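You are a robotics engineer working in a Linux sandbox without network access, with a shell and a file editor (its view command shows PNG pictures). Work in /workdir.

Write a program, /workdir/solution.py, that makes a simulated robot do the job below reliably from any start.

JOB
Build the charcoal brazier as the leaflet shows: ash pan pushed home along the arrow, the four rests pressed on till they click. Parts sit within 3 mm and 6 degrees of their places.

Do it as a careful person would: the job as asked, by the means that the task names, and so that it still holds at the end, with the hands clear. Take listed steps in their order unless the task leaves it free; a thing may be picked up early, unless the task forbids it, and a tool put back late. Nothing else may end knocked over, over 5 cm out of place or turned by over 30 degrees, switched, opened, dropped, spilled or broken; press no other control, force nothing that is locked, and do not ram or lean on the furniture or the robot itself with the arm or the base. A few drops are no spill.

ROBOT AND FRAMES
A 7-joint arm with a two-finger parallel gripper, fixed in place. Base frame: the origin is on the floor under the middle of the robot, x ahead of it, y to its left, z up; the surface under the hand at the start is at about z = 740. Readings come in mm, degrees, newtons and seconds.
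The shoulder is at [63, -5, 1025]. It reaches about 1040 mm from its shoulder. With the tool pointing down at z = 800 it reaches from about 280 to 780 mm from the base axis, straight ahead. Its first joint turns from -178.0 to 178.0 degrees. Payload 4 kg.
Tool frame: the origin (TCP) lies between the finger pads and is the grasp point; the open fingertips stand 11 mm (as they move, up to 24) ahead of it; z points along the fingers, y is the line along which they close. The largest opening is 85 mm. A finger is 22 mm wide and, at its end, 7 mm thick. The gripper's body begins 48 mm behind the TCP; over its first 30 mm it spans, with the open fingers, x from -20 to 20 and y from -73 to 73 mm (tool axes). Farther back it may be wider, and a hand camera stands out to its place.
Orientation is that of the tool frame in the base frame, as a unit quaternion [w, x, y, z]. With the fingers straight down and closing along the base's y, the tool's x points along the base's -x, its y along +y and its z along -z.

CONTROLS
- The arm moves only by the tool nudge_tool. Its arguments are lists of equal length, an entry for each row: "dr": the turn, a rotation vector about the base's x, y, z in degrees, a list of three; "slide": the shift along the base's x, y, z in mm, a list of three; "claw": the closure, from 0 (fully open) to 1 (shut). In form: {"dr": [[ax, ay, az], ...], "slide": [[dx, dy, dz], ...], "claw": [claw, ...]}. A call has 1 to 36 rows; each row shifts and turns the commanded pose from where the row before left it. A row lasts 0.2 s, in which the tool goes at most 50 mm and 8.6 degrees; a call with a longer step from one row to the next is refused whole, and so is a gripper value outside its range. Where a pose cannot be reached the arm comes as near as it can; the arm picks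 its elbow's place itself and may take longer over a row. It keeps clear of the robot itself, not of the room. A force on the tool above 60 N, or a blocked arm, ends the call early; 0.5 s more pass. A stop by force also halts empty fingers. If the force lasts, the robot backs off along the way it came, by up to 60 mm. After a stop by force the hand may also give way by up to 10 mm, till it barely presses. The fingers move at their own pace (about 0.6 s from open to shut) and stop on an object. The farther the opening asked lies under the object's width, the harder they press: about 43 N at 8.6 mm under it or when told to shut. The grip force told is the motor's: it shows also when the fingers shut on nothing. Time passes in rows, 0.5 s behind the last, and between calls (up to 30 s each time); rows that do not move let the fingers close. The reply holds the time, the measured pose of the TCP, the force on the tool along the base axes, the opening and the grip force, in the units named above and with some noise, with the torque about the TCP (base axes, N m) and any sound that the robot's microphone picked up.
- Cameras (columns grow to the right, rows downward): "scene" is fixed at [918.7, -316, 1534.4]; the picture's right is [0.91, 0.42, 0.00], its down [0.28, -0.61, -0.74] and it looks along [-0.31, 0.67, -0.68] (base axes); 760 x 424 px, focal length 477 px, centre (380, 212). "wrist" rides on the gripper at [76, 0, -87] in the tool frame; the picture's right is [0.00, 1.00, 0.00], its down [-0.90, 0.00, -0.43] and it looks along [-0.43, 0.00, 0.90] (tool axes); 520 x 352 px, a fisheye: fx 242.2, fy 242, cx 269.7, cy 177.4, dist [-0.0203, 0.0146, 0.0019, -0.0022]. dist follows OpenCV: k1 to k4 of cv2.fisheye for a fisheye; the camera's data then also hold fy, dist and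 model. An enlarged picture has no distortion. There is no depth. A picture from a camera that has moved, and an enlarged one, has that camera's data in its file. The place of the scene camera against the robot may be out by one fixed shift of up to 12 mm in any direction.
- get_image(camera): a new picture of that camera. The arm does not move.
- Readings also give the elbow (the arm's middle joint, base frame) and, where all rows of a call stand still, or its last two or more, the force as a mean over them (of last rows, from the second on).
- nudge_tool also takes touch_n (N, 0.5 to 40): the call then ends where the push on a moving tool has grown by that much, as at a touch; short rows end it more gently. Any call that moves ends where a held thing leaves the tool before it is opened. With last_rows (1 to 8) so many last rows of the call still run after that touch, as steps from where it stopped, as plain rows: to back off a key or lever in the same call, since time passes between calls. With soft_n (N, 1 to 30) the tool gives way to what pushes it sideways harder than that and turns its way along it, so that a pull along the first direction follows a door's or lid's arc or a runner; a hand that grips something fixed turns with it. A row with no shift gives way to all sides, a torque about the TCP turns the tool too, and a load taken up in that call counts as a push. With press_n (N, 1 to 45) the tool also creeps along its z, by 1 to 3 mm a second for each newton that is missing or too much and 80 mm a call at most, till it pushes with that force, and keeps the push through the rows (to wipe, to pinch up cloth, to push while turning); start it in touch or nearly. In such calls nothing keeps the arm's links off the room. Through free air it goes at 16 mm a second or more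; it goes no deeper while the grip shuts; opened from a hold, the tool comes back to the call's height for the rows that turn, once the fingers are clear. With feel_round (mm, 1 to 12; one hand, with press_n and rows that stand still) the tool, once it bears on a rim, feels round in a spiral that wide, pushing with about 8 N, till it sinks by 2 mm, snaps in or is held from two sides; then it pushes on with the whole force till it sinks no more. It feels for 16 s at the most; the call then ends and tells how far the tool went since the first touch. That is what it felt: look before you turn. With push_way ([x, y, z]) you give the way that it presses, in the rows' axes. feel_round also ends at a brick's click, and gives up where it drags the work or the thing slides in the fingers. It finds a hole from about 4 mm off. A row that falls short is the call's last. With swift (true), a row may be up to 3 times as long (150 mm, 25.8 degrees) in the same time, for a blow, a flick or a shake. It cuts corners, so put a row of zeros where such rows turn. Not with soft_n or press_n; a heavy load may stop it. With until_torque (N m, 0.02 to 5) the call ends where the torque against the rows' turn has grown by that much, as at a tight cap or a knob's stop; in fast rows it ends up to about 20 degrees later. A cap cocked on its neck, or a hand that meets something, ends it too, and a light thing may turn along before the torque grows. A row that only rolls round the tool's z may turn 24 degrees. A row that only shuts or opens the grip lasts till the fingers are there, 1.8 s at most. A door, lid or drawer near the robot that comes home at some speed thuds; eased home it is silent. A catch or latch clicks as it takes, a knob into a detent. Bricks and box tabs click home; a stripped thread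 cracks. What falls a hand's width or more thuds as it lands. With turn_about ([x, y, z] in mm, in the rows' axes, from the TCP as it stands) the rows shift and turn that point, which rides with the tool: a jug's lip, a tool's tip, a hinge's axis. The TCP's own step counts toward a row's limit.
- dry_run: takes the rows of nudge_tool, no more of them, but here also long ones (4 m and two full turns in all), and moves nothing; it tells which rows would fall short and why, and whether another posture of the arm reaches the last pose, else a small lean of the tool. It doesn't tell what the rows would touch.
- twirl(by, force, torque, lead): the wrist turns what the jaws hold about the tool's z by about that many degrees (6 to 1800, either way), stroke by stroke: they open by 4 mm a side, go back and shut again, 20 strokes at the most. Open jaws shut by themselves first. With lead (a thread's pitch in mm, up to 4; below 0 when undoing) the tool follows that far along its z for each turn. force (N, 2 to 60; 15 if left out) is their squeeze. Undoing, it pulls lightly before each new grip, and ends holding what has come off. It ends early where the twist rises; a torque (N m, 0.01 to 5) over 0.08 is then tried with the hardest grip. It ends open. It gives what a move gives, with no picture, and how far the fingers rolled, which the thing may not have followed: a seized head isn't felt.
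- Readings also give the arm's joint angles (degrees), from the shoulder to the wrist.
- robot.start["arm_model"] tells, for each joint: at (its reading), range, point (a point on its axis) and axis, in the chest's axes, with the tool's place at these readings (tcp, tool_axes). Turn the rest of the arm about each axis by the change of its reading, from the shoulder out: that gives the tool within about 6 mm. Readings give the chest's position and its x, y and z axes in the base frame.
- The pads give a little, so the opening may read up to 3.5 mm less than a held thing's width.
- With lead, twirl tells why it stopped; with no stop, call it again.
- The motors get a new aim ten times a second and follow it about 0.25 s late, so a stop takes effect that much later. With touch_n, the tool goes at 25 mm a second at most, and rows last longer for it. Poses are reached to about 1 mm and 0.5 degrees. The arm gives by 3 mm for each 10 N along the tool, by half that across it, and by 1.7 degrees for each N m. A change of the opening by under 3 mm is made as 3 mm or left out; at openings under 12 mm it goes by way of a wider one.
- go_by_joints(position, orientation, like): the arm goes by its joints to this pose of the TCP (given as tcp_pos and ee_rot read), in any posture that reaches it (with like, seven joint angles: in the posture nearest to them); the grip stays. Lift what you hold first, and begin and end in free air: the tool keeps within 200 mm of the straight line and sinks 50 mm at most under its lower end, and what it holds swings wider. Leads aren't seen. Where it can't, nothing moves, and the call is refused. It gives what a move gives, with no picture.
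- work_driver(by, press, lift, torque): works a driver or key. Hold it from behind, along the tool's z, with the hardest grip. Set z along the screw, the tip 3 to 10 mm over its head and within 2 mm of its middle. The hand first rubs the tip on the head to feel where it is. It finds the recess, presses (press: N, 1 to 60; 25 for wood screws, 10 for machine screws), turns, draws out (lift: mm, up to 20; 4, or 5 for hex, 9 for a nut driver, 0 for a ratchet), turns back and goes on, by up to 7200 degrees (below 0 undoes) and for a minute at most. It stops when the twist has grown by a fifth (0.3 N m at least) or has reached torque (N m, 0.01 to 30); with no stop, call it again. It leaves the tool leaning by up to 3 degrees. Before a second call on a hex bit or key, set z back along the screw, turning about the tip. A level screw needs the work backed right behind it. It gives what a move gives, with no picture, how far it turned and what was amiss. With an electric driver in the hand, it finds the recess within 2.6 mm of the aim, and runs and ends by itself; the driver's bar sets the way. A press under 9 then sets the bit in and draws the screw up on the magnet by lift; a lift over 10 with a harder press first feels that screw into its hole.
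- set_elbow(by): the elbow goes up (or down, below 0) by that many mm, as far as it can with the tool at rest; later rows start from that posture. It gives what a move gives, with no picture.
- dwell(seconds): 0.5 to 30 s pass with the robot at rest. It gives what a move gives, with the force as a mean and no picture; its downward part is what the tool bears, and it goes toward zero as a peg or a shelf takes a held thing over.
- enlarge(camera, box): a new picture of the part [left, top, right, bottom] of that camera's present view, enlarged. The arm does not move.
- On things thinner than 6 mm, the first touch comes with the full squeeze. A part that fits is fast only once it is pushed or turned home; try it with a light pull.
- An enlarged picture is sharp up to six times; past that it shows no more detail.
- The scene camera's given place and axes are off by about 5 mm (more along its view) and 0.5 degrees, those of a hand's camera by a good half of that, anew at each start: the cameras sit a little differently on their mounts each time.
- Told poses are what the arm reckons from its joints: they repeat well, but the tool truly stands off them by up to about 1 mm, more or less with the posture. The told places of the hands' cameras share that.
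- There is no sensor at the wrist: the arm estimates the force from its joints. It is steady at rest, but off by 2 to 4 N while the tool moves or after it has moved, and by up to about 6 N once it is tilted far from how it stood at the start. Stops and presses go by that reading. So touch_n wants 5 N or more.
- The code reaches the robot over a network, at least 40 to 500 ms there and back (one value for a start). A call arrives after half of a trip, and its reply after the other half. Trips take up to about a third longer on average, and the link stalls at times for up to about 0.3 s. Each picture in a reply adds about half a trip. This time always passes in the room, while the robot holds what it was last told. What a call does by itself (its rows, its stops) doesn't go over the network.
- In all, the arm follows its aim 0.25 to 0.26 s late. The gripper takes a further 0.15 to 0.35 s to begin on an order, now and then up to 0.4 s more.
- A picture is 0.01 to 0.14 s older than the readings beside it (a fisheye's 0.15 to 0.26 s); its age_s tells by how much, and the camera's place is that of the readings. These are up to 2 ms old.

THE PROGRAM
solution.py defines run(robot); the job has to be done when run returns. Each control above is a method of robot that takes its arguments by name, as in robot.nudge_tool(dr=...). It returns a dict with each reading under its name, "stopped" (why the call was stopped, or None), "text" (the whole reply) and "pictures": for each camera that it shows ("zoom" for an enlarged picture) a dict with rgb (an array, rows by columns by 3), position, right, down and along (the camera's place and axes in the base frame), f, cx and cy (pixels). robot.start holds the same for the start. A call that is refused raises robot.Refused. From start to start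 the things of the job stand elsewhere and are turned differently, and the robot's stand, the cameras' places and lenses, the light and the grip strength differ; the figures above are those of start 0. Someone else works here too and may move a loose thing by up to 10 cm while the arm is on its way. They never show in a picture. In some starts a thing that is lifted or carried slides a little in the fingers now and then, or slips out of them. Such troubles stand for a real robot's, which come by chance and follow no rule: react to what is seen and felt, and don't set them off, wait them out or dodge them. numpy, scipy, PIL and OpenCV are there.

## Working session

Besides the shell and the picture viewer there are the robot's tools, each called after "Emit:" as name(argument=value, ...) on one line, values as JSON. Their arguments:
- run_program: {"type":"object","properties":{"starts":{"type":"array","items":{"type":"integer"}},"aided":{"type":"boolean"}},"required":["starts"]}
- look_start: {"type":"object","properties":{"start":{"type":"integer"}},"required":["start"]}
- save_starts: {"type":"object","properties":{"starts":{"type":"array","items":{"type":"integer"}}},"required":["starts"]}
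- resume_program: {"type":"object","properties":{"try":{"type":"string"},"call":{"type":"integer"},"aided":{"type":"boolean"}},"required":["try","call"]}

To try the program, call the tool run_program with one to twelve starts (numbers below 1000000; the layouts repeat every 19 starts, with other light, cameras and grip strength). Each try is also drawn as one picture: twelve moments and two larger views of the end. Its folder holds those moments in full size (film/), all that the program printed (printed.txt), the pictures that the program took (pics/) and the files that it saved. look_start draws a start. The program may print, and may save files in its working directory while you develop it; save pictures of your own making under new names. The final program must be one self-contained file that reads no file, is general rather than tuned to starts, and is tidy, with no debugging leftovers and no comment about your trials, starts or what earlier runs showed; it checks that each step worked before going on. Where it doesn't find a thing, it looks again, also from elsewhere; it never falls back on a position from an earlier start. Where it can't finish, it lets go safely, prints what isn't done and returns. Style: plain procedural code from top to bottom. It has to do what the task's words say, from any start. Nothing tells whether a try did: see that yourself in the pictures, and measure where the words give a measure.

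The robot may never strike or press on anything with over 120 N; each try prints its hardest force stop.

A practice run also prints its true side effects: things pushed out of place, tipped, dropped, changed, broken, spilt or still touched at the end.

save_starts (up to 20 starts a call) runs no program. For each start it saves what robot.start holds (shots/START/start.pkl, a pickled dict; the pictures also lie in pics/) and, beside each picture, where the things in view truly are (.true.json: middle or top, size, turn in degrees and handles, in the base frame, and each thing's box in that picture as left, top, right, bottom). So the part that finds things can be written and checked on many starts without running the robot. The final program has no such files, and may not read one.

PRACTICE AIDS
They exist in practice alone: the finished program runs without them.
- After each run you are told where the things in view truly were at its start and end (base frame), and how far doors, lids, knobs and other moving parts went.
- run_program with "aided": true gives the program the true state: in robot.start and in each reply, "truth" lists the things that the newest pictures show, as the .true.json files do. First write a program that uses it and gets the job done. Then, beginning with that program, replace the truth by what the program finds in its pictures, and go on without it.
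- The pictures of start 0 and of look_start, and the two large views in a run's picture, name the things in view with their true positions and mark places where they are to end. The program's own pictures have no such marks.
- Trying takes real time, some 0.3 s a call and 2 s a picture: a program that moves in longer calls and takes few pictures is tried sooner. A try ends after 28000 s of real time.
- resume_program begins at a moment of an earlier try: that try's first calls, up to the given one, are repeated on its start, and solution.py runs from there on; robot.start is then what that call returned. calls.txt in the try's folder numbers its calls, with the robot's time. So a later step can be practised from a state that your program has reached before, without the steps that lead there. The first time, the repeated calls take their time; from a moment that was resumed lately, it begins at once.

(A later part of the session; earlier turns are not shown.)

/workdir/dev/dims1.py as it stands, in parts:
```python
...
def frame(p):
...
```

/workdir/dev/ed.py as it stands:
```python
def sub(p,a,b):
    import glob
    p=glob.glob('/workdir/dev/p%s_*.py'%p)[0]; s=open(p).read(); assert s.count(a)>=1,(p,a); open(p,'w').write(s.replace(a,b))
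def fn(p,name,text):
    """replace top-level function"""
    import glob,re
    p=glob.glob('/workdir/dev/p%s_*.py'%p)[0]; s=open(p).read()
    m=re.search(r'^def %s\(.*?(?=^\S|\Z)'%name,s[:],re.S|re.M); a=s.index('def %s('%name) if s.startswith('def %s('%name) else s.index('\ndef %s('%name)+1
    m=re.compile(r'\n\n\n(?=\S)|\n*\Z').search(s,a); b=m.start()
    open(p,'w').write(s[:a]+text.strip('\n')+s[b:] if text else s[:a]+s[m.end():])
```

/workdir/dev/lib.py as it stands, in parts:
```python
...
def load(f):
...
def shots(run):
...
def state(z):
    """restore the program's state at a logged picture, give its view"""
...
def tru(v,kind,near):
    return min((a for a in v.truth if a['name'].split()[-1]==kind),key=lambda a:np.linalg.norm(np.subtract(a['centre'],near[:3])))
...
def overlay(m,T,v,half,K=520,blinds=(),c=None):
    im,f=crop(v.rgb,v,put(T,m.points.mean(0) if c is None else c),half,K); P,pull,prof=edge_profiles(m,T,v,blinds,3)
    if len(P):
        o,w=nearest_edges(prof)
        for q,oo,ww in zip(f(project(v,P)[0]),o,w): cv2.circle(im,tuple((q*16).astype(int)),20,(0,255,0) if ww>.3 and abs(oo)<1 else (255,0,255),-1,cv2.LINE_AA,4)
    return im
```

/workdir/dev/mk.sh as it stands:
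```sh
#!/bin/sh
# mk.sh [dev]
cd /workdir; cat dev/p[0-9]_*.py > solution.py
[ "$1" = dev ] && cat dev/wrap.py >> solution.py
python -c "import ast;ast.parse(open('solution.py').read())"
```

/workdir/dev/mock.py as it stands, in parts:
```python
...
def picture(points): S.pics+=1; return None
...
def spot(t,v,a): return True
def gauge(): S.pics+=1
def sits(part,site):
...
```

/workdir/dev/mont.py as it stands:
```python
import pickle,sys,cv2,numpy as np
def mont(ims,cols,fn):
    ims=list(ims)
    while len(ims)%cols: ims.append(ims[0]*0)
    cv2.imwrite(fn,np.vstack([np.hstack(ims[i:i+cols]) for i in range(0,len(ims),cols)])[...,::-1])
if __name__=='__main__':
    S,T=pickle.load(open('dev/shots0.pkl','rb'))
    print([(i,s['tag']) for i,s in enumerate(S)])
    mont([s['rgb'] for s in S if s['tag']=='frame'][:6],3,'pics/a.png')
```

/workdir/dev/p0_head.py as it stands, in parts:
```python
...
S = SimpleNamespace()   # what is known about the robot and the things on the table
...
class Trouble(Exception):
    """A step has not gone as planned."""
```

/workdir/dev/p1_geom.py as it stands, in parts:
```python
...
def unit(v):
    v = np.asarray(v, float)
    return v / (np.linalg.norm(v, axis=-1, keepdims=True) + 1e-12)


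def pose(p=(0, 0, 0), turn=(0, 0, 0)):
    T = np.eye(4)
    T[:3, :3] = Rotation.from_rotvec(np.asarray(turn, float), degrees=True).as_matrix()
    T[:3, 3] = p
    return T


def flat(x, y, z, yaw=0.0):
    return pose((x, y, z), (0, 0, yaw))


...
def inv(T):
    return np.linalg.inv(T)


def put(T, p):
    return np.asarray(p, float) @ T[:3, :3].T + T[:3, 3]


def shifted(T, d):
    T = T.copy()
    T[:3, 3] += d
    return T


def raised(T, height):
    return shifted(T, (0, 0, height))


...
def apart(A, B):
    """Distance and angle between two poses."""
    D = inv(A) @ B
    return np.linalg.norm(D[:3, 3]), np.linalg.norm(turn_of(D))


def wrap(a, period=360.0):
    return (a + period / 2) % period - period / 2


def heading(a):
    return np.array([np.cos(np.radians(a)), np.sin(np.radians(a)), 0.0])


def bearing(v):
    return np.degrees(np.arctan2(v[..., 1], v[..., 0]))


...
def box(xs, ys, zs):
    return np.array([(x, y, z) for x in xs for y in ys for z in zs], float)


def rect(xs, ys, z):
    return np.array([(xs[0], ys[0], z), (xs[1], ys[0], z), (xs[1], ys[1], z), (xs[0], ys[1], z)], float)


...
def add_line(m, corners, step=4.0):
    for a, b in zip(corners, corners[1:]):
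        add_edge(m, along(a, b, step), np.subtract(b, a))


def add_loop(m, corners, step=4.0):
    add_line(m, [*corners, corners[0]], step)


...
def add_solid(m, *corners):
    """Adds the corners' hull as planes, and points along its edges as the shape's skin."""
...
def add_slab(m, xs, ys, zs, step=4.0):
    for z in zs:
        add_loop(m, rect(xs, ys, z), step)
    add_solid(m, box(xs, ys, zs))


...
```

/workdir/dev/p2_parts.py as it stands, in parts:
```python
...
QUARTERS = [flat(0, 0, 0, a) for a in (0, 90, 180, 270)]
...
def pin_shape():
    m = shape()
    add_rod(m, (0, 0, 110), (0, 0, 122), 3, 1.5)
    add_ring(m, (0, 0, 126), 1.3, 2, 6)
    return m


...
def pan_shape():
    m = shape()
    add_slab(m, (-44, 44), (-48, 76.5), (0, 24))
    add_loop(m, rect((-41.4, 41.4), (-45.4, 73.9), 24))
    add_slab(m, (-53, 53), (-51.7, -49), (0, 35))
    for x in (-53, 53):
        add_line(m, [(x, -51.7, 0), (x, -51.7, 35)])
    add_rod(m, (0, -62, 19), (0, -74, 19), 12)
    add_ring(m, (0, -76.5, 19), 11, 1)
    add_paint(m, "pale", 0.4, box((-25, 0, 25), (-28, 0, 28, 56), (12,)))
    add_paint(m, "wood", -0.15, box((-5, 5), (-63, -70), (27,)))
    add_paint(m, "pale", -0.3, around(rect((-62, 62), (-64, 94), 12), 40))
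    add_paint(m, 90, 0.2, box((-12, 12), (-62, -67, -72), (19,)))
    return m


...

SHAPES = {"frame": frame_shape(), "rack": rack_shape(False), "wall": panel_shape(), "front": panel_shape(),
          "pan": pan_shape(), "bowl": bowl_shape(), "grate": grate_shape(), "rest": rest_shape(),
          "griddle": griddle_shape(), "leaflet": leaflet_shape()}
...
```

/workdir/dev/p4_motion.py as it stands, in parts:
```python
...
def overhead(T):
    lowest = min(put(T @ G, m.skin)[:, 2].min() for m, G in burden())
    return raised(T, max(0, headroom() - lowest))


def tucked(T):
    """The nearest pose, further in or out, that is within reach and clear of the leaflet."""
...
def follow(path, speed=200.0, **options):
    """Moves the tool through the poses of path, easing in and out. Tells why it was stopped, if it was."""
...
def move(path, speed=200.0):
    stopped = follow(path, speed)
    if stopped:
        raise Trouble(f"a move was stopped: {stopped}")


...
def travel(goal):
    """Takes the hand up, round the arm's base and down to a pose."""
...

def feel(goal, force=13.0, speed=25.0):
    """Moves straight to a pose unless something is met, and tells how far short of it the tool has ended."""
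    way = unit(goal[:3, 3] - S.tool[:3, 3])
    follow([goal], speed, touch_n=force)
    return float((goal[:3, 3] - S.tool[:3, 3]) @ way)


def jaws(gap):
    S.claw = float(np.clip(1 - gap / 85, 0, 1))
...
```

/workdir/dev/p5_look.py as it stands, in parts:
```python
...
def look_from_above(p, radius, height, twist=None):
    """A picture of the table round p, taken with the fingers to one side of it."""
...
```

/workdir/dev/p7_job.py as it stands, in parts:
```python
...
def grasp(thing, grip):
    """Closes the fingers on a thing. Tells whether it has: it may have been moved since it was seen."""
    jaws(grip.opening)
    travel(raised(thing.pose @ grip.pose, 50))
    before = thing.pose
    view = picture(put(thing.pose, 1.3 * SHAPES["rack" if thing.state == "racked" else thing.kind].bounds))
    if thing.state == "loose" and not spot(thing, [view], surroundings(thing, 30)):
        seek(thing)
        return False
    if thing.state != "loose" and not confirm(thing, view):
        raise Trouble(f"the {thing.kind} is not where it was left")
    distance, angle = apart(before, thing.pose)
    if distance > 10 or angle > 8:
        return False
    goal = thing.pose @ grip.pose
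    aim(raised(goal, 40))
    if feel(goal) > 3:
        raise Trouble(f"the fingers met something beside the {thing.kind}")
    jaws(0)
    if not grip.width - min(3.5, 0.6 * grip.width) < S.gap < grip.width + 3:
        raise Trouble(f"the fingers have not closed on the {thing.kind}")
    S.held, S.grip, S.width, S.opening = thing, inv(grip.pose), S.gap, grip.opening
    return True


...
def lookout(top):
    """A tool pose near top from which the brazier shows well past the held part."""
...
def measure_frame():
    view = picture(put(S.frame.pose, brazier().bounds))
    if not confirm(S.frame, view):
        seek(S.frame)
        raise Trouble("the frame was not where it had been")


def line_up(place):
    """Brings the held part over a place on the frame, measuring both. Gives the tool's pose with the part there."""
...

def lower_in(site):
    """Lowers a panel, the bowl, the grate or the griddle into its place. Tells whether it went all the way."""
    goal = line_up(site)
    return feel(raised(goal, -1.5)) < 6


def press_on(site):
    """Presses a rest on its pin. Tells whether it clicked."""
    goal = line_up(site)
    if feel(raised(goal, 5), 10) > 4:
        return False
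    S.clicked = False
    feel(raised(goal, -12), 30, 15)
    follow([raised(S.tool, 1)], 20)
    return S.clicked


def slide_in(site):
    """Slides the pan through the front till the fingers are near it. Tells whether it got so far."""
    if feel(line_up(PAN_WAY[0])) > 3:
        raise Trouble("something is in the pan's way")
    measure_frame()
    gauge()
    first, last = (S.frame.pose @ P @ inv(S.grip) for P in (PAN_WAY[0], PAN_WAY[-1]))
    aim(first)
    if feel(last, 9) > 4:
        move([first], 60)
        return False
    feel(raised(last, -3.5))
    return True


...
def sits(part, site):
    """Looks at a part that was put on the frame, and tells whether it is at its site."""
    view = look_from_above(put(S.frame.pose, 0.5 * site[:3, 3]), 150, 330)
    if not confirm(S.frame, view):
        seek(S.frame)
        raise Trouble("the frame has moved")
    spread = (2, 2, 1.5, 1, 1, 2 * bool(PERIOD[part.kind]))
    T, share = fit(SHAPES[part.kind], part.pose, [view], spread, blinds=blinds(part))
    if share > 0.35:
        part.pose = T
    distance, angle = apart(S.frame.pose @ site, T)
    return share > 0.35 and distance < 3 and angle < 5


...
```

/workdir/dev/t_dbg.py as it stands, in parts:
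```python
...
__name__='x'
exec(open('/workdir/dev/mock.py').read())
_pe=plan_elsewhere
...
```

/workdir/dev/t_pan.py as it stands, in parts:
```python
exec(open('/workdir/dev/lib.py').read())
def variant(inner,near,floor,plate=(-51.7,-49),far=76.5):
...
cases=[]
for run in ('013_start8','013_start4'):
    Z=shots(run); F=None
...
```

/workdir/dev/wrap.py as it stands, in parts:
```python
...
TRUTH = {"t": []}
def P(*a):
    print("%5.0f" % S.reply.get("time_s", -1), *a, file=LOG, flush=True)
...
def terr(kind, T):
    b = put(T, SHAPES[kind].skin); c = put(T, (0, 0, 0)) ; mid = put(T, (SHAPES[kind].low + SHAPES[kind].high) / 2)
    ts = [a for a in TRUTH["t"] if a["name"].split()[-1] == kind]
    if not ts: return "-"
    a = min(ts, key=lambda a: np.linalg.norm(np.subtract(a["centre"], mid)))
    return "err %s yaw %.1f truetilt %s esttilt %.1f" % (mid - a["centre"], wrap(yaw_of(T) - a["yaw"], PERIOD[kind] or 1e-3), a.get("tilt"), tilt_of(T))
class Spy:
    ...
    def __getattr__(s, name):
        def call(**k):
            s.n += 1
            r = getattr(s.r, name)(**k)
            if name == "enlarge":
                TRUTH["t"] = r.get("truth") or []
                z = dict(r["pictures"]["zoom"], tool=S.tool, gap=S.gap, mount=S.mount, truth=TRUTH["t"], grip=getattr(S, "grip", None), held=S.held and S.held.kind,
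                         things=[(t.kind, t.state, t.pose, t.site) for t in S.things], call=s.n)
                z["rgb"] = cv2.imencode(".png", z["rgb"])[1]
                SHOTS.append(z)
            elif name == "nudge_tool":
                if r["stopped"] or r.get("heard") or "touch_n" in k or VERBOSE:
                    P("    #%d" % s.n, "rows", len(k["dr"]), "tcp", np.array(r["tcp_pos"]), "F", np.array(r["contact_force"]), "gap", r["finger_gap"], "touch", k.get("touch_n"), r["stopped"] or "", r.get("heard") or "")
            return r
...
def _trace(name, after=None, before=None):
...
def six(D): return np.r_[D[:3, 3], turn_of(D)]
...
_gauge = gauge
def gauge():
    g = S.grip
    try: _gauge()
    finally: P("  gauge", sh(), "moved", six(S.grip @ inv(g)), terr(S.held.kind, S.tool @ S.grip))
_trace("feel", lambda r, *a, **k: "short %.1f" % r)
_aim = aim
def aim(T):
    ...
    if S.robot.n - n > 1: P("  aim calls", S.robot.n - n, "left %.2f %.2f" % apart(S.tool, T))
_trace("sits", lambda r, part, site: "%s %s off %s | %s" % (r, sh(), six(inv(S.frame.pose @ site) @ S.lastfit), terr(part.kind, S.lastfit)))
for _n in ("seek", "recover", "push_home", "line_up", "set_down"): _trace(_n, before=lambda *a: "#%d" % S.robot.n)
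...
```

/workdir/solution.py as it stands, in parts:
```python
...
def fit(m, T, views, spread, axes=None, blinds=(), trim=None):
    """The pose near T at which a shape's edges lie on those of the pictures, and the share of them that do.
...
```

View /tmp/a.png

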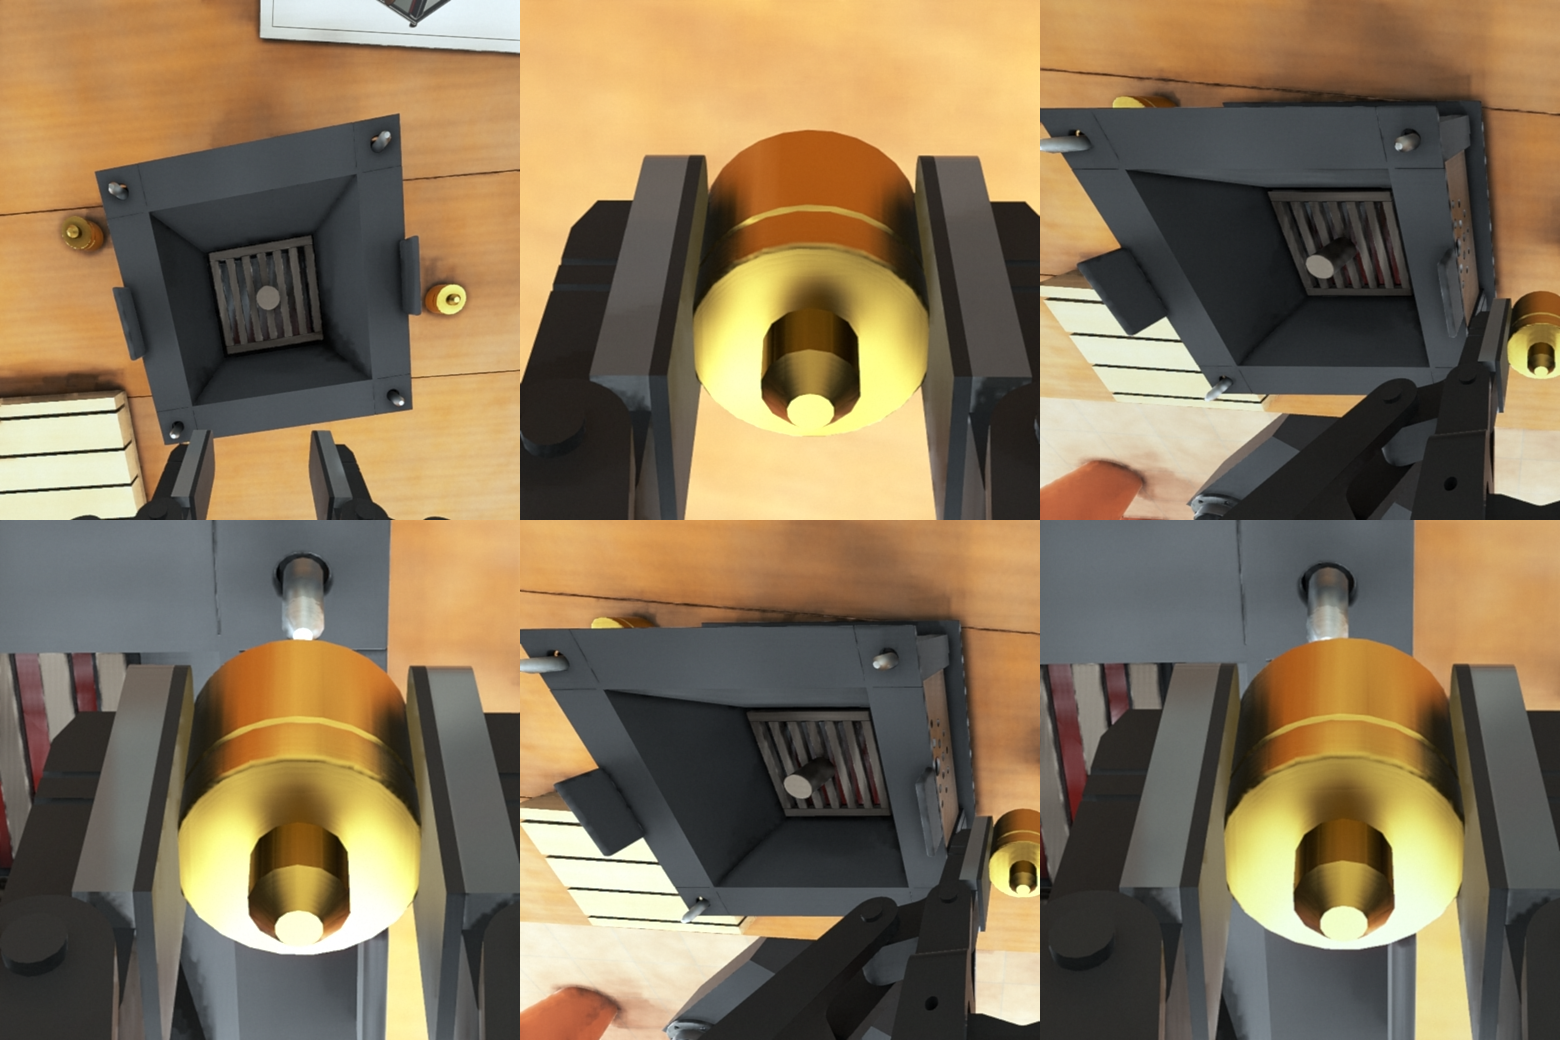

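```bash
cd /workdir; export OMP_NUM_THREADS=1 OPENBLAS_NUM_THREADS=1; cat > /tmp/v.py <<'E'
exec(open('/workdir/dev/lib.py').read())
ims=[]
for run in ('013_start8','013_start4'):
  Z=shots(run); F=None
  for i,z in enumerate(Z):
    for a in z['truth']:
        if 'frame' in a['name']: F=flat(*a['centre'][:2],740,a['yaw'])
    if z['held']!='rest' or z['f']<600: continue
    v=state(z); R=S.tool@S.grip
    pins=[F@Q@flat(75,75,0) for Q in QUARTERS]; Pn=min(pins,key=lambda P:np.linalg.norm((P-R)[:2,3]))
    if np.linalg.norm((Pn-R)[:2,3])>15: continue
    U,sh=fit(SHAPES['rest'],R,[v],(2,.7,2,1,2,1),axes=S.tool); a=tru(v,'rest',R[:3,3])
    out=[]
    for d in ((2,2),(-3,1),(0,-3)):
        T,s2=fit(pin_shape(),shifted(Pn,(*d,0)),[v],(3,3,0,0,0,0),blinds=[(SHAPES['rest'],U)]); out.append(np.r_[(T-Pn)[:2,3],s2])
    print(run,i,'h',round(R[2,3]-866),'rest err',put(U,(0,0,16.5))-a['centre'],round(sh,2),'pin',*out)
    if len(ims)<6: ims.append(overlay(pin_shape(),T,v,18,400,[(SHAPES['rest'],U)]))
mont(ims,3,'/tmp/a.png')
E
python /tmp/v.py
```

```text
recal 013_start8 [514.36 303.15] 0.9532248973846436 [ 80.21   0.3  -85.82]
013_start8 69 h 24 rest err [ 0.23 -0.2   1.4 ] 0.59 pin [ 0.55 -0.19  0.76] [ 0.54 -0.19  0.76] [ 0.54 -0.2   0.76]
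013_start8 71 h 23 rest err [-0.13 -0.96  1.11] 0.56 pin [ 0.54 -0.56  0.67] [ 0.8  -0.27  0.7 ] [ 0.53 -0.57  0.65]
013_start8 73 h 24 rest err [-0.38 -0.41  0.99] 0.55 pin [ 1.11 -0.56  0.8 ] [ 1.1  -0.57  0.8 ] [ 1.1  -0.57  0.8 ]
013_start8 78 h 24 rest err [ 0.1  -0.82  0.6 ] 0.55 pin [ 1.06 -0.9   0.72] [ 1.05 -0.91  0.76] [ 1.04 -0.92  0.76]
013_start8 80 h 23 rest err [-0.58 -0.48  0.73] 0.54 pin [1.02 0.9  0.61] [-0.01 -0.32  0.56] [0.54 0.33 0.7 ]
013_start8 82 h 23 rest err [ 0.23 -1.78  0.35] 0.55 pin [ 0.77 -0.34  0.68] [ 0.93 -0.17  0.63] [ 0.76 -0.36  0.69]
013_start8 87 h 23 rest err [-0.1  -0.58  1.05] 0.53 pin [ 0.51 -0.23  0.88] [ 0.5  -0.24  0.88] [ 0.51 -0.24  0.88]
013_start8 89 h 23 rest err [-0.33 -0.92  0.51] 0.55 pin [ 0.6  -0.07  0.76] [ 0.6  -0.08  0.76] [-0.28 -1.03  0.65]
013_start8 91 h 23 rest err [-0.08 -1.12  1.05] 0.54 pin [1.09 0.08 0.88] [1.02 0.01 0.83] [ 0.59 -0.49  0.83]
013_start8 98 h 24 rest err [-0.62 -0.28  0.81] 0.53 pin [ 0.61 -0.36  0.86] [ 0.61 -0.36  0.86] [ 0.6  -0.37  0.86]
013_start8 100 h 24 rest err [ 0.32 -0.09  1.08] 0.59 pin [0.66 0.21 0.82] [0.78 0.34 0.83] [0.63 0.19 0.82]
013_start8 102 h 24 rest err [ 0.04 -0.6   1.32] 0.59 pin [1.25 0.75 0.77] [ 0.34 -0.25  0.69] [ 0.29 -0.3   0.76]
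recal 013_start4 [540.17 380.06] 0.9494582414627075 [ 75.    -0.58 -88.57]
013_start4 94 h 24 rest err [ 0.09 -0.52  2.21] 0.78 pin [0.15 0.05 0.  ] [-3.  1.  0.] [ 0. -3.  0.]
013_start4 96 h 24 rest err [ 0.22 -0.79  1.98] 0.8 pin [0.84 3.13 0.2 ] [-3.  1.  0.] [ 0. -3.  0.]
013_start4 98 h 24 rest err [ 0.53 -1.32  1.21] 0.78 pin [-0.73 -1.46  0.  ] [-3.  1.  0.] [ 0. -3.  0.]
013_start4 103 h 23 rest err [-0.23 -0.4   0.92] 0.56 pin [1.58 4.09 0.16] [-3.  1.  0.] [ 0. -3.  0.]
013_start4 105 h 23 rest err [ 0.54 -1.54  2.07] 0.78 pin [1.47 5.48 0.15] [-3.  1.  0.] [ 0. -3.  0.]
013_start4 107 h 23 rest err [ 0.38 -1.25  1.23] 0.71 pin [-0.06 -0.05  0.  ] [-3.  1.  0.] [ 0. -3.  0.]
013_start4 112 h 24 rest err [-0.44 -0.8   1.04] 0.77 pin [-0.66 -1.07  0.  ] [-3.  1.  0.] [ 0. -3.  0.]
013_start4 114 h 24 rest err [ 1.   -0.84  1.6 ] 0.75 pin [-0.97 -2.25  0.  ] [-3.  1.  0.] [ 0. -3.  0.]
013_start4 116 h 23 rest err [ 0.41 -0.67  1.55] 0.74 pin [-0.49 -0.68  0.  ] [-3.  1.  0.] [ 0. -3.  0.]
013_start4 133 h 23 rest err [ 0.32 -0.97  1.8 ] 0.73 pin [-0.39 -0.7   0.  ] [-3.  1.  0.] [ 0. -3.  0.]
013_start4 135 h 23 rest err [ 0.98 -1.    1.58] 0.69 pin [-1.92 -3.99  0.  ] [-3.  1.  0.] [ 0. -3.  0.]
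013_start4 137 h 23 rest err [-0.08 -0.44  1.58] 0.78 pin [2.64 6.1  0.09] [-3.  1.  0.] [ 0. -3.  0.]
013_start4 154 h 24 rest err [ 0.47 -0.65  2.33] 0.75 pin [6.34 2.08 0.14] [-3.  1.  0.] [ 0. -3.  0.]
013_start4 156 h 24 rest err [ 0.1  -1.08  1.24] 0.74 pin [-0.12 -0.33  0.  ] [-3.  1.  0.] [ 0. -3.  0.]
013_start4 158 h 23 rest err [ 0.73 -0.47  0.94] 0.79 pin [1.42 1.18 0.42] [-2.4  -0.83  0.  ] [ 0. -3.  0.]
```

View /tmp/a.png

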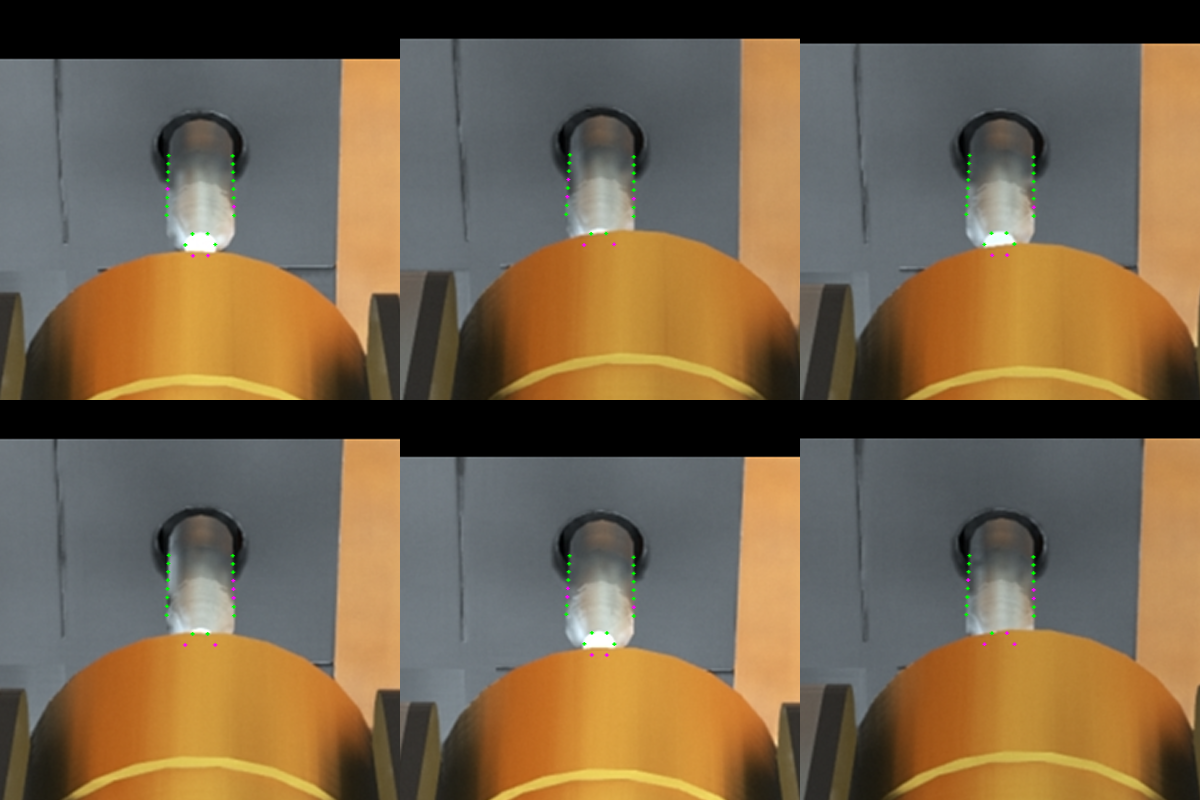

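```bash
cd /workdir; cat > /tmp/e.py <<'E'
import sys; sys.path.insert(0,'/workdir/dev')
from ed import *
fn(4,'aim','''
def way_left(T):
    """The shift that brings the held part, or else the TCP, to where it is at a pose of the tool.

    It is given in whole mm, since the arm goes by those.
    """
    point = S.grip[:3, 3] if S.held else np.zeros(3)
    return np.rint(put(T, point) - put(S.tool, point))


def aim(T):
    """Takes out what is left of the way to a pose."""
    if apart(S.tool, T)[1] > 0.7:
        move([T], 60)
    if way_left(T).any():
        move([shifted(S.tool, way_left(T))], 60)
    if np.linalg.norm(way_left(T)) > 3 or apart(S.tool, T)[1] > 2:
        raise Trouble("a pose was not reached")
''')
fn(4,'feel','''
def feel(goal, force=13.0, speed=25.0):
    """Shifts straight to a pose unless something is met, and tells how far short of it the tool has ended."""
    way = way_left(goal)
    end = shifted(S.tool, way)
    follow([end], speed, touch_n=force)
    return float((end[:3, 3] - S.tool[:3, 3]) @ unit(way))
''')
sub(2,'''    add_slab(m, (-44, 44), (-48, 76.5), (0, 24))
    add_loop(m, rect((-41.4, 41.4), (-45.4, 73.9), 24))
''','''    for z in (0, 24):
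        add_line(m, [(-44, -48, z), (-44, 76.5, z), (44, 76.5, z), (44, -48, z)])
    add_solid(m, box((-44, 44), (-48, 76.5), (0, 24)))
''')
sub(7,'''    S.held, S.grip, S.width, S.opening = thing, inv(grip.pose), S.gap, grip.opening
''','''    S.held, S.width, S.opening = thing, S.gap, grip.opening
    S.grip = S.taken = inv(grip.pose)
''')
fn(7,'gauge','''
def gauge(view=None):
    """Measures how the held part sits in the fingers. A panel is seen edge on, so its pitch doesn't show."""
    m, T = SHAPES[S.held.kind], S.tool @ S.taken
    view = view or picture(put(T, m.bounds))
    pitch = 0.15 if S.held.kind in ("wall", "front") else 1
    slight, far = (1.5, 0.7, 1.5, 1, 2 * pitch, 1), (5, 1, 6, 3, 9 * pitch ** 2, 3)
    results = [fit(m, T, [view], spread, axes=S.tool) for spread in (slight, far)]
    slid = results[1][1] > results[0][1] + 0.1
    T, share = results[slid]
    if share < 0.3:
        raise Trouble(f"the {S.held.kind} has slid too far in the fingers")
    S.grip = inv(S.tool) @ T
    S.taken = S.grip if slid else S.taken
''')
fn(7,'lower_in','''
def lower_in(site):
    """Lowers a panel, the bowl, the grate or the griddle into its place. Tells whether it went all the way."""
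    goal = line_up(site)
    return feel(raised(goal, -3)) < 7
''')
fn(7,'press_on','''
def find_pin(site):
    """Measures the held rest and its pin in one picture. Gives the tool's pose with the rest on the pin."""
    goal = S.frame.pose @ site @ inv(S.grip)
    travel(tucked(overhead(shifted(goal, -30 * heading(bearing(goal[:3, 0]))))))
    pin = raised(S.frame.pose @ site, -site[2, 3])
    view = picture(np.vstack([put(S.tool @ S.grip, SHAPES["rest"].bounds), put(pin, 1.05 * PIN.bounds)]))
    gauge(view)
    pin, share = fit(PIN, pin, [view], (2, 2, 0, 0, 0, 0), blinds=[(SHAPES["rest"], S.tool @ S.grip)])
    if share < 0.4:
        raise Trouble("a pin is not where it should be")
    return raised(pin, site[2, 3]) @ inv(S.grip)


def press_on(site):
    """Presses a rest on its pin. Tells whether it clicked."""
    travel(lookout(overhead(S.frame.pose @ site @ inv(S.grip))))
    measure_frame()
    goal = find_pin(site)
    aim(raised(goal, 30))
    if feel(raised(goal, 5), 10) > 4:
        return False
    S.clicked = False
    feel(raised(goal, -12), 30, 15)
    follow([raised(S.tool, 1)], 20)
    return S.clicked
''')
sub(2,'''SHAPES = {"frame"''','''PIN = pin_shape()
SHAPES = {"frame"''')
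sub(7,'''    view = look_from_above(put(S.frame.pose, 0.5 * site[:3, 3]), 150, 330)
''','''    view = look_from_above(put(S.frame.pose, (0, -95, 0) if part.kind == "pan" else 0.5 * site[:3, 3]), 150, 330)
''')
sub(7,'''share > 0.35 and distance < 3 and angle < 5''','''share > 0.35 and distance < 3 and angle < 5''')
sub(7,"    feel(raised(last, -3.5))","    feel(raised(last, -4))")
E
python /tmp/e.py
python - <<'E'
s=open('/workdir/dev/wrap.py').read()
s=s.replace('''def gauge():
    g = S.grip
    try: _gauge()
    finally: P("  gauge", sh(), "moved", six(S.grip @ inv(g)), terr(S.held.kind, S.tool @ S.grip))''','''def true_grip():
    """true pose of the held thing's middle in the tool's axes against the pose as taken"""
    k = S.held.kind; m = SHAPES[k]; mid = (m.low + m.high) / 2; T = S.tool @ S.first
    ts = [a for a in TRUTH["t"] if a["name"].split()[-1] == k]
    if not ts: return ""
    a = min(ts, key=lambda a: np.linalg.norm(np.subtract(a["centre"], put(T, mid))))
    return "TRUEoff %s" % ((a["centre"] - put(T, mid)) @ S.tool[:3, :3])
def gauge(view=None):
    try: _gauge(view)
    finally: P("  gauge", sh(), "moved", six(S.grip @ inv(S.first)), terr(S.held.kind, S.tool @ S.grip), true_grip())
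_grasp = grasp
def grasp(t, g):
    S.first = inv(g.pose); return _grasp(t, g)
_trace("find_pin", lambda r, site: "%s off %s" % (sh(), (r @ S.grip - S.frame.pose @ site)[:2, 3]))''')
a=s.index('_aim = aim'); b=s.index('_trace("sits"')
s=s[:a]+s[b:]
s=s.replace('r["stopped"] or "", r.get','(r["stopped"] or "")[:60], r.get')
open('/workdir/dev/wrap.py','w').write(s)
E
dev/mk.sh dev; export OMP_NUM_THREADS=1 OPENBLAS_NUM_THREADS=1
python - <<'E'
s=open('/workdir/dev/mock.py').read()
s=s.replace("def gauge(): S.pics+=1","def gauge(view=None): S.pics+=1\ndef fit(m,T,*a,**k): return T,1")
open('/workdir/dev/mock.py','w').write(s)
E
timeout 500 python dev/mock.py "[8,4]"; python -c "
import json,glob
a=json.load(open(glob.glob('/workdir/shots/0/pics/*scene*.true.json')[0]));print(a if not isinstance(a,list) else a[:3])" | cut -c1-1500
```

```text
The brazier is built.
L 8 robot 443s calls 229 pics 88 cpu 3s wall wall wall fron [lift rest 175 0°] rest/12 pan/8 bowl grat rest rest rest rest grid {('bowl', 'hand-bowl'): 1}
The brazier is built.
L 4 robot 444s calls 224 pics 86 cpu 10s [SLIDE frame 25 45°] fram wall/12 wall wall/12 fron pan/8 bowl grat rest/12 rest rest rest/12 grid {('bowl', 'hand-bowl'): 1}
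{'time_s': 0.0, 'things': [{'name': 'brazier frame', 'centre': [604.0, 405.0, 803.0], 'size': [180.0, 180.0, 126.0], 'yaw': -129.0, 'tilt': 0, 'foot_top_z': [740.0, 866.0], 'box': [339, 163, 444, 268]}, {'name': 'brazier front', 'centre': [236.0, 419.0, 793.0], 'size': [136.0, 2.0, 90.0], 'yaw': -45.0, 'tilt': 2, 'foot_top_z': [748.0, 838.0], 'box': [249, 144, 267, 201]}, {'name': 'brazier wall', 'centre': [264.0, 448.0, 793.0], 'size': [136.0, 2.0, 90.0], 'yaw': -45.0, 'tilt': 2, 'foot_top_z': [748.0, 838.0], 'box': [265, 140, 283, 197]}, {'name': 'brazier wall', 'centre': [295.0, 479.0, 793.0], 'size': [136.0, 2.0, 90.0], 'yaw': -45.0, 'tilt': 2, 'foot_top_z': [748.0, 838.0], 'box': [283, 137, 299, 193]}, {'name': 'brazier wall', 'centre': [323.0, 507.0, 793.0], 'size': [136.0, 2.0, 90.0], 'yaw': -45.0, 'tilt': 2, 'foot_top_z': [748.0, 838.0], 'box': [298, 134, 314, 189]}, {'name': 'ash pan', 'centre': [436.0, 265.0, 757.0], 'size': [106.0, 153.0, 35.0], 'yaw': -163.0, 'tilt': 0, 'foot_top_z': [740.0, 775.0], 'box': [266, 219, 325, 279]}, {'name': 'fire bowl', 'centre': [486.0, 707.0, 775.0], 'size': [176.0, 176.0, 70.0], 'yaw': 108.0, 'tilt': 0, 'foot_top_z': [740.0, 810.0], 'box': [358, 113, 428, 161]}, {'name': 'fire grate', 'centre': [675.0, 38.0, 756.0], 'size': [76.0, 76.0, 32.0], 'yaw': 53.0, 'tilt': 0, 'foot_top_z': [740.0, 772.0], 'box': [316, 351, 373, 406]}, {'name': 'round griddle', 'centre': [761.0, 220.0, 760.0], 'size': [202.0, 198.0, 40.0], 'yaw': -64.0, 'ti
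```

Emit:
run_program(starts=[40,42], aided=true)

```text
start 40: the program ran to its end; ended at 505 s after 354 calls; force stops 0; side effects: none; picture: runs/015_start40/film.png
truly, at the start (base frame, mm): brazier frame middle [573.0, 303.0, 803.0], turned 22.0 degrees; brazier front middle [200.0, 313.0, 793.0], turned -45.0 degrees; brazier wall middle [228.0, 342.0, 793.0], turned -45.0 degrees; brazier wall middle [259.0, 373.0, 793.0], turned -45.0 degrees; brazier wall middle [287.0, 401.0, 793.0], turned -45.0 degrees; ash pan middle [436.0, 161.0, 757.0], turned 53.0 degrees; fire bowl middle [446.0, 548.0, 775.0], turned 119.0 degrees; fire grate middle [680.0, -112.0, 756.0], turned 18.0 degrees; round griddle middle [750.0, 106.0, 760.0], turned 51.0 degrees; griddle rest middle [295.0, 465.0, 755.0], turned 132.0 degrees; griddle rest middle [157.0, 429.0, 755.0], turned 122.0 degrees; griddle rest middle [242.0, 569.0, 755.0], turned -110.0 degrees; griddle rest middle [495.0, 52.0, 755.0], turned -125.0 degrees
truly, at the end (base frame, mm): brazier frame middle [573.0, 303.0, 803.0], turned 22.0 degrees; brazier front middle [601.0, 233.0, 803.0], turned -158.0 degrees; brazier wall middle [544.0, 372.0, 803.0], turned -158.0 degrees; brazier wall middle [504.0, 275.0, 803.0], turned -68.0 degrees; brazier wall middle [643.0, 330.0, 803.0], turned -68.0 degrees; ash pan middle [438.0, 162.0, 757.0], turned 52.0 degrees; fire bowl middle [446.0, 548.0, 775.0], turned 119.0 degrees; fire grate middle [680.0, -112.0, 756.0], turned 18.0 degrees; round griddle middle [750.0, 106.0, 760.0], turned 51.0 degrees; griddle rest middle [295.0, 465.0, 755.0], turned 132.0 degrees; griddle rest middle [242.0, 569.0, 755.0], turned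 -110.0 degrees; griddle rest middle [495.0, 52.0, 755.0], turned -125.0 degrees
Trying again: the frame was not where it had been
Trying again: the frame was not where it had been
Trying again: the frame was not where it had been
Trying again: the frame was not where it had been
Trying again: the frame was not where it had been
Trying again: the frame was not where it had been
Stopped: the frame was not where it had been. Not done: pan, bowl, grate, rest, rest, rest, rest, griddle

start 42: the program ran to its end; ended at 727 s after 487 calls; force stops 0; side effects: none; picture: runs/015_start42/film.png
truly, at the start (base frame, mm): brazier frame middle [540.0, 381.0, 803.0], turned 49.0 degrees; brazier front middle [200.0, 384.0, 793.0], turned -45.0 degrees; brazier wall middle [228.0, 412.0, 793.0], turned -45.0 degrees; brazier wall middle [259.0, 443.0, 793.0], turned -45.0 degrees; brazier wall middle [287.0, 472.0, 793.0], turned -45.0 degrees; ash pan middle [427.0, 224.0, 757.0], turned 137.0 degrees; fire bowl middle [469.0, 655.0, 775.0], turned -115.0 degrees; fire grate middle [547.0, 86.0, 756.0], turned -1.0 degrees; round griddle middle [776.0, 133.0, 760.0], turned -137.0 degrees; griddle rest middle [362.0, 302.0, 755.0], turned -127.0 degrees; griddle rest middle [131.0, 476.0, 755.0], turned -144.0 degrees; griddle rest middle [71.0, 662.0, 755.0], turned 82.0 degrees; griddle rest middle [716.0, -37.0, 755.0], turned 88.0 degrees
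truly, at the end (base frame, mm): brazier frame middle [524.0, 414.0, 803.0], turned 28.0 degrees; brazier front middle [559.0, 348.0, 803.0], turned -152.0 degrees; brazier wall middle [458.0, 379.0, 803.0], turned -62.0 degrees; ash pan middle [536.0, 390.0, 775.0], turned 28.0 degrees; fire bowl middle [523.0, 413.0, 836.0], turned -152.0 degrees; fire grate middle [523.0, 414.0, 820.0], turned 28.0 degrees; round griddle middle [776.0, 133.0, 760.0], turned -137.0 degrees; griddle rest middle [363.0, 300.0, 755.0], turned -137.0 degrees; griddle rest middle [131.0, 476.0, 755.0], turned -144.0 degrees; griddle rest middle [71.0, 662.0, 755.0], turned 82.0 degrees; griddle rest middle [716.0, -37.0, 755.0], turned 88.0 degrees
Trying again: the grate has slid too far in the fingers
Trying again: the grate has left the fingers
Trying again: a pin is not where it should be
Trying again: a pin is not where it should be
Trying again: a pin is not where it should be
Trying again: a pin is not where it should be
Trying again: a pin is not where it should be
Trying again: a pin is not where it should be
Stopped: a pin is not where it should be. Not done: rest, rest, rest, rest, griddle
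```

```bash
cd /workdir; cat > dev/lg.sh <<'E'
#!/bin/sh
# compact log: lg.sh RUN [from] [to]
sed -n "${2:-1},${3:-9999}p" /workdir/runs/$1/log.txt | grep -v "^        " | sed 's/truetilt/tt/; s/esttilt/et/; s/share //; s/  */ /g; s/\[ /[/g; s/ \]/]/g; s/stopped in row/STOP/; s/: the force on the tool changed.*as/ touch/' | cut -c1-170
E
chmod +x dev/lg.sh; dev/lg.sh 015_start40 1 110
```

```text
 36 take_stock 
 36 install ======== wall #24
 59 confirm wall True pic8 [0.79, 0.77, 0.94] err [2. 1.3 0.] yaw -0.2 tt 2 et 0.0
 60 #31 rows 8 tcp [230.4 343.6 831.8] F [1.4 0.5 1.4] gap 22.0 touch 13.0 
 62 feel short -0.3
 63 grasp wall True gap 2.0 lean 0 j7 79
 65 gauge pic9 [0.98, 0.97] moved [0.3 -0.3 0. 0.2 0.2 0.2] err [-1. -0. 0.2] yaw -0.1 tt 0 et 0.5 TRUEoff [-0.2 0.3 0.2]
 65 line_up #35
 72 confirm frame True pic10 [0.95] err [-0.1 -0.2 -2.] yaw -0.3 tt 0 et 0.0
 74 gauge pic11 [0.94, 0.91] moved [0.3 -0.4 1.7 0.2 0.2 0.2] err [-0.4 1. -2.2] yaw -0.6 tt 0 et 0.2 TRUEoff [0.5 0.6 -0.5]
 75 #44 rows 27 tcp [544.3 372.5 841.9] F [1.2 0.5 5.3] gap 2.0 touch 13.0 
 81 feel short 1.1
 88 confirm frame True pic12 [0.97] err [0.1 0.1 -2.] yaw -0.4 tt 0 et 0.0
 88 sits True pic12 [1.0] off [-0.5 -0.3 1. 0. -0. -0.1] | err [1.2 0.3 1.] yaw -0.5 tt 0 et 0.0
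 88 install ======== wall #50
 95 confirm wall True pic13 [0.93] err [-1. -1.2 0.] yaw -0.1 tt 2 et 0.0
 96 #57 rows 9 tcp [258. 371.8 832.4] F [2. -0.7 1.2] gap 22.0 touch 13.0 
 98 feel short 0.2
 99 grasp wall True gap 2.0 lean 0 j7 78
 101 gauge pic14 [0.96, 0.94] moved [0.1 -0.3 0.2 0.2 0.1 0.2] err [-0.6 0.1 0.2] yaw -0.6 tt 0 et 0.3 TRUEoff [-0.4 -0.1 0.4]
 101 line_up #61
 107 confirm frame True pic15 [0.94] err [0.2 -0.3 -2.] yaw -0.4 tt 0 et 0.0
 109 gauge pic16 [0.87, 0.96] moved [0.1 -0.4 0.5 0.3 0. 0.1] err [-0.3 0. -0.1] yaw -0.2 tt 0 et 0.1 TRUEoff [-0. -0.4 0.4]
 109 #69 rows 27 tcp [503.7 275.7 842.5] F [0.6 -0.1 11.2] gap 2.0 touch 13.0 
 115 feel short 3.1
 122 confirm frame True pic17 [0.94] err [0.2 -0. -2.] yaw -0.4 tt 0 et 0.0
 122 sits True pic17 [1.0] off [-0.1 -0.4 1.5 0.1 0.1 0.] | err [-0. 0.5 1.5] yaw -0.4 tt 0 et 0.2
 122 install ======== wall #75
 127 confirm wall True pic18 [0.97] err [-0.9 -1.2 0.] yaw -0.2 tt 2 et 0.0
 128 #82 rows 8 tcp [287.7 398.3 833.3] F [1.5 -1.1 1.8] gap 22.0 touch 13.0 
 130 feel short -0.3
 132 grasp wall True gap 2.0 lean 12 j7 97
 134 gauge pic19 [0.96, 0.96] moved [-0.1 -0.3 -0.3 0.1 0.1 0.3] err [-0.4 0.1 0.5] yaw -0.2 tt 0 et 0.5 TRUEoff [-0.4 -0.2 0.2]
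 134 line_up #86
 140 confirm frame True pic20 [0.92] err [-0. 0.1 -2.] yaw -0.5 tt 0 et 0.0
 142 gauge pic21 [0.95, 0.94] moved [-0.2 -0.3 1.5 0.2 -0. 0.2] err [-0.2 0.9 -2.] yaw -0.4 tt 1 et 0.3 TRUEoff [-0.8 -0.7 -0.6]
 143 #95 rows 27 tcp [643.9 328.7 843.6] F [-1.2 -1.5 4.9] gap 2.0 touch 13.0 
 149 feel short 1.4
 155 confirm frame True pic22 [0.93] err [0.1 0.2 -2.] yaw -0.4 tt 0 et 0.0
 155 sits True pic22 [1.0] off [-0.5 -0. 1.1 0.1 -0.1 0.] | err [0.2 0.3 1.1] yaw -0.4 tt 0 et 0.1
 155 install ======== front #101
 162 confirm front True pic23 [0.95] err [1.6 2.7 0.] yaw -0.2 tt 2 et 0.0
 162 #108 rows 8 tcp [201.4 315.4 832.4] F [1. 0. 2.7] gap 22.0 touch 13.0 
 165 feel short 0.2
 166 grasp front True gap 2.0 lean 0 j7 73
 168 gauge pic24 [0.92, 0.94] moved [-0.2 -0.2 1.2 -0. -0. 0.3] err [0.3 0.6 -0.2] yaw -0.2 tt 0 et 0.2 TRUEoff [-0.3 -0.9 1.]
 168 line_up #112
 175 confirm frame True pic25 [0.85] err [0.2 -0. -2.] yaw -0.3 tt 0 et 0.0
 177 gauge pic26 [0.94, 0.93] moved [-0.3 -0.3 2.4 0.2 0. 0.2] err [0.4 1.1 -2.] yaw -0.5 tt 0 et 0.3 TRUEoff [-1. 0.4 0.4]
 178 #121 rows 27 tcp [601.8 233.2 842.6] F [-0.9 1.5 5.9] gap 2.0 touch 13.0 
 184 feel short 1.6
 191 confirm frame True pic27 [0.94] err [0.5 0.2 -2.] yaw -0.4 tt 0 et 0.0
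 191 sits True pic27 [0.96] off [-0.1 -0.1 1.4 0.1 0.1 -0.] | err [0.2 0.3 1.4] yaw -0.4 tt 0 et 0.1
 191 install ======== pan #127
 194 confirm frame True pic28 [0.89] err [0.9 0.9 -2.] yaw -0.4 tt 0 et 0.0
 194 confirm griddle True pic28 [0.75] err [0.1 -0.5 -0.4] yaw -0.1 tt 0 et 0.0
 194 confirm pan True pic28 [0.94] err [-0.9 1.3 0.5] yaw 0.3 tt 0 et 0.0
 197 confirm pan True pic29 [0.96] err [-0.6 -0.1 0.5] yaw 0.2 tt 0 et 0.0
 197 confirm rest True pic29 [0.93] err [-0.2 -1. -1.2] yaw -0.0 tt 0 et 0.0
 205 spot pan True pic30 [0.84, 0.12, 0.66] err [-0.2 0.6 0.5] yaw 0.2 tt 0 et 0.0
 206 #140 rows 8 tcp [430.7 112.5 771.9] F [1.2 -0.1 1.4] gap 22.0 touch 13.0 
 208 feel short -0.3
 209 grasp pan True gap 2.9 lean 8 j7 -14
 212 gauge pic31 [0.8, 0.79] moved [0.6 -0.3 0.2 -0.6 -0.4 0.1] err [-0. 0.8 0.3] yaw 0.4 tt 0 et 0.8 TRUEoff [1. 0.5 0.7]
 212 line_up #144
 217 confirm frame True pic32 [0.93] err [0.3 0.1 -2.] yaw -0.3 tt 0 et 0.0
 220 gauge pic33 [0.82, 0.81] moved [0.6 -0.2 0.1 -0.7 -0.6 0.] err [-0.1 0.5 0.2] yaw 0.6 tt 1 et 0.5 TRUEoff [1. 0.1 0.5]
 221 #153 rows 26 tcp [602.2 114.7 791.8] F [0.5 -0.7 1.9] gap 2.9 touch 13.0 
 227 feel short -0.6
 228 confirm frame False pic34 [0.0] err [0.3 0.1 -2.] yaw -0.3 tt 0 et 0.0
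 228 seek #155
 234 spot frame True pic35 [0.78] err [0.5 -0.1 -2.] yaw -0.4 tt 0 et 0.0
 234 !! install #159 the frame was not where it had been
 234 recover #159
 234 set_down #159
 238 #162 rows 7 tcp [430.7 112.8 771.9] F [-0.7 1.4 1.9] gap 2.9 touch 13.0 
 240 feel short 1.2
 245 install ======== pan #165
 248 confirm frame True pic36 [0.87] err [1.1 0.7 -2.] yaw -0.4 tt 0 et 0.0
 248 confirm griddle True pic36 [0.77] err [0.1 -0.3 -0.4] yaw -0.3 tt 0 et 0.0
 248 confirm rest True pic36 [0.95] err [-0.3 0.5 -1.2] yaw -0.0 tt 0 et 0.0
 251 confirm pan True pic37 [0.95] err [0.1 0.9 0.5] yaw 0.3 tt 0 et 0.0
 251 confirm rest True pic37 [0.95] err [-0. -0.4 -1.2] yaw -0.0 tt 0 et 0.0
 257 spot pan True pic38 [0.86, 0.2, 0.12] err [0.6 0.9 0.5] yaw 0.3 tt 0 et 0.0
 258 #178 rows 9 tcp [432. 112.4 772.4] F [-0.7 0. 0.5] gap 22.0 touch 13.0 
 260 feel short 0.8
 262 grasp pan True gap 2.9 lean 8 j7 -12
 264 gauge pic39 [0.79, 0.79] moved [-0.5 -0.3 0.6 -0.7 -0.5 0.] err [0.4 1.2 0.1] yaw 0.4 tt 0 et 0.8 TRUEoff [-0.2 1.2 1.]
 264 line_up #182
 269 confirm frame True pic40 [0.92] err [0.5 0.1 -2.] yaw -0.4 tt 0 et 0.0
 272 gauge pic41 [0.83, 0.8] moved [-0.4 -0.2 0.3 -0.8 -0.6 -0.] err [0.2 0.8 0.2] yaw 0.5 tt 1 et 0.2 TRUEoff [0.1 0.5 0.8]
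 273 #191 rows 26 tcp [601.4 113.3 793.1] F [0.6 0.3 -1.4] gap 2.9 touch 13.0 
 279 feel short -0.4
 280 confirm frame False pic42 [0.0] err [0.5 0.1 -2.] yaw -0.4 tt 0 et 0.0
 280 seek #193
```

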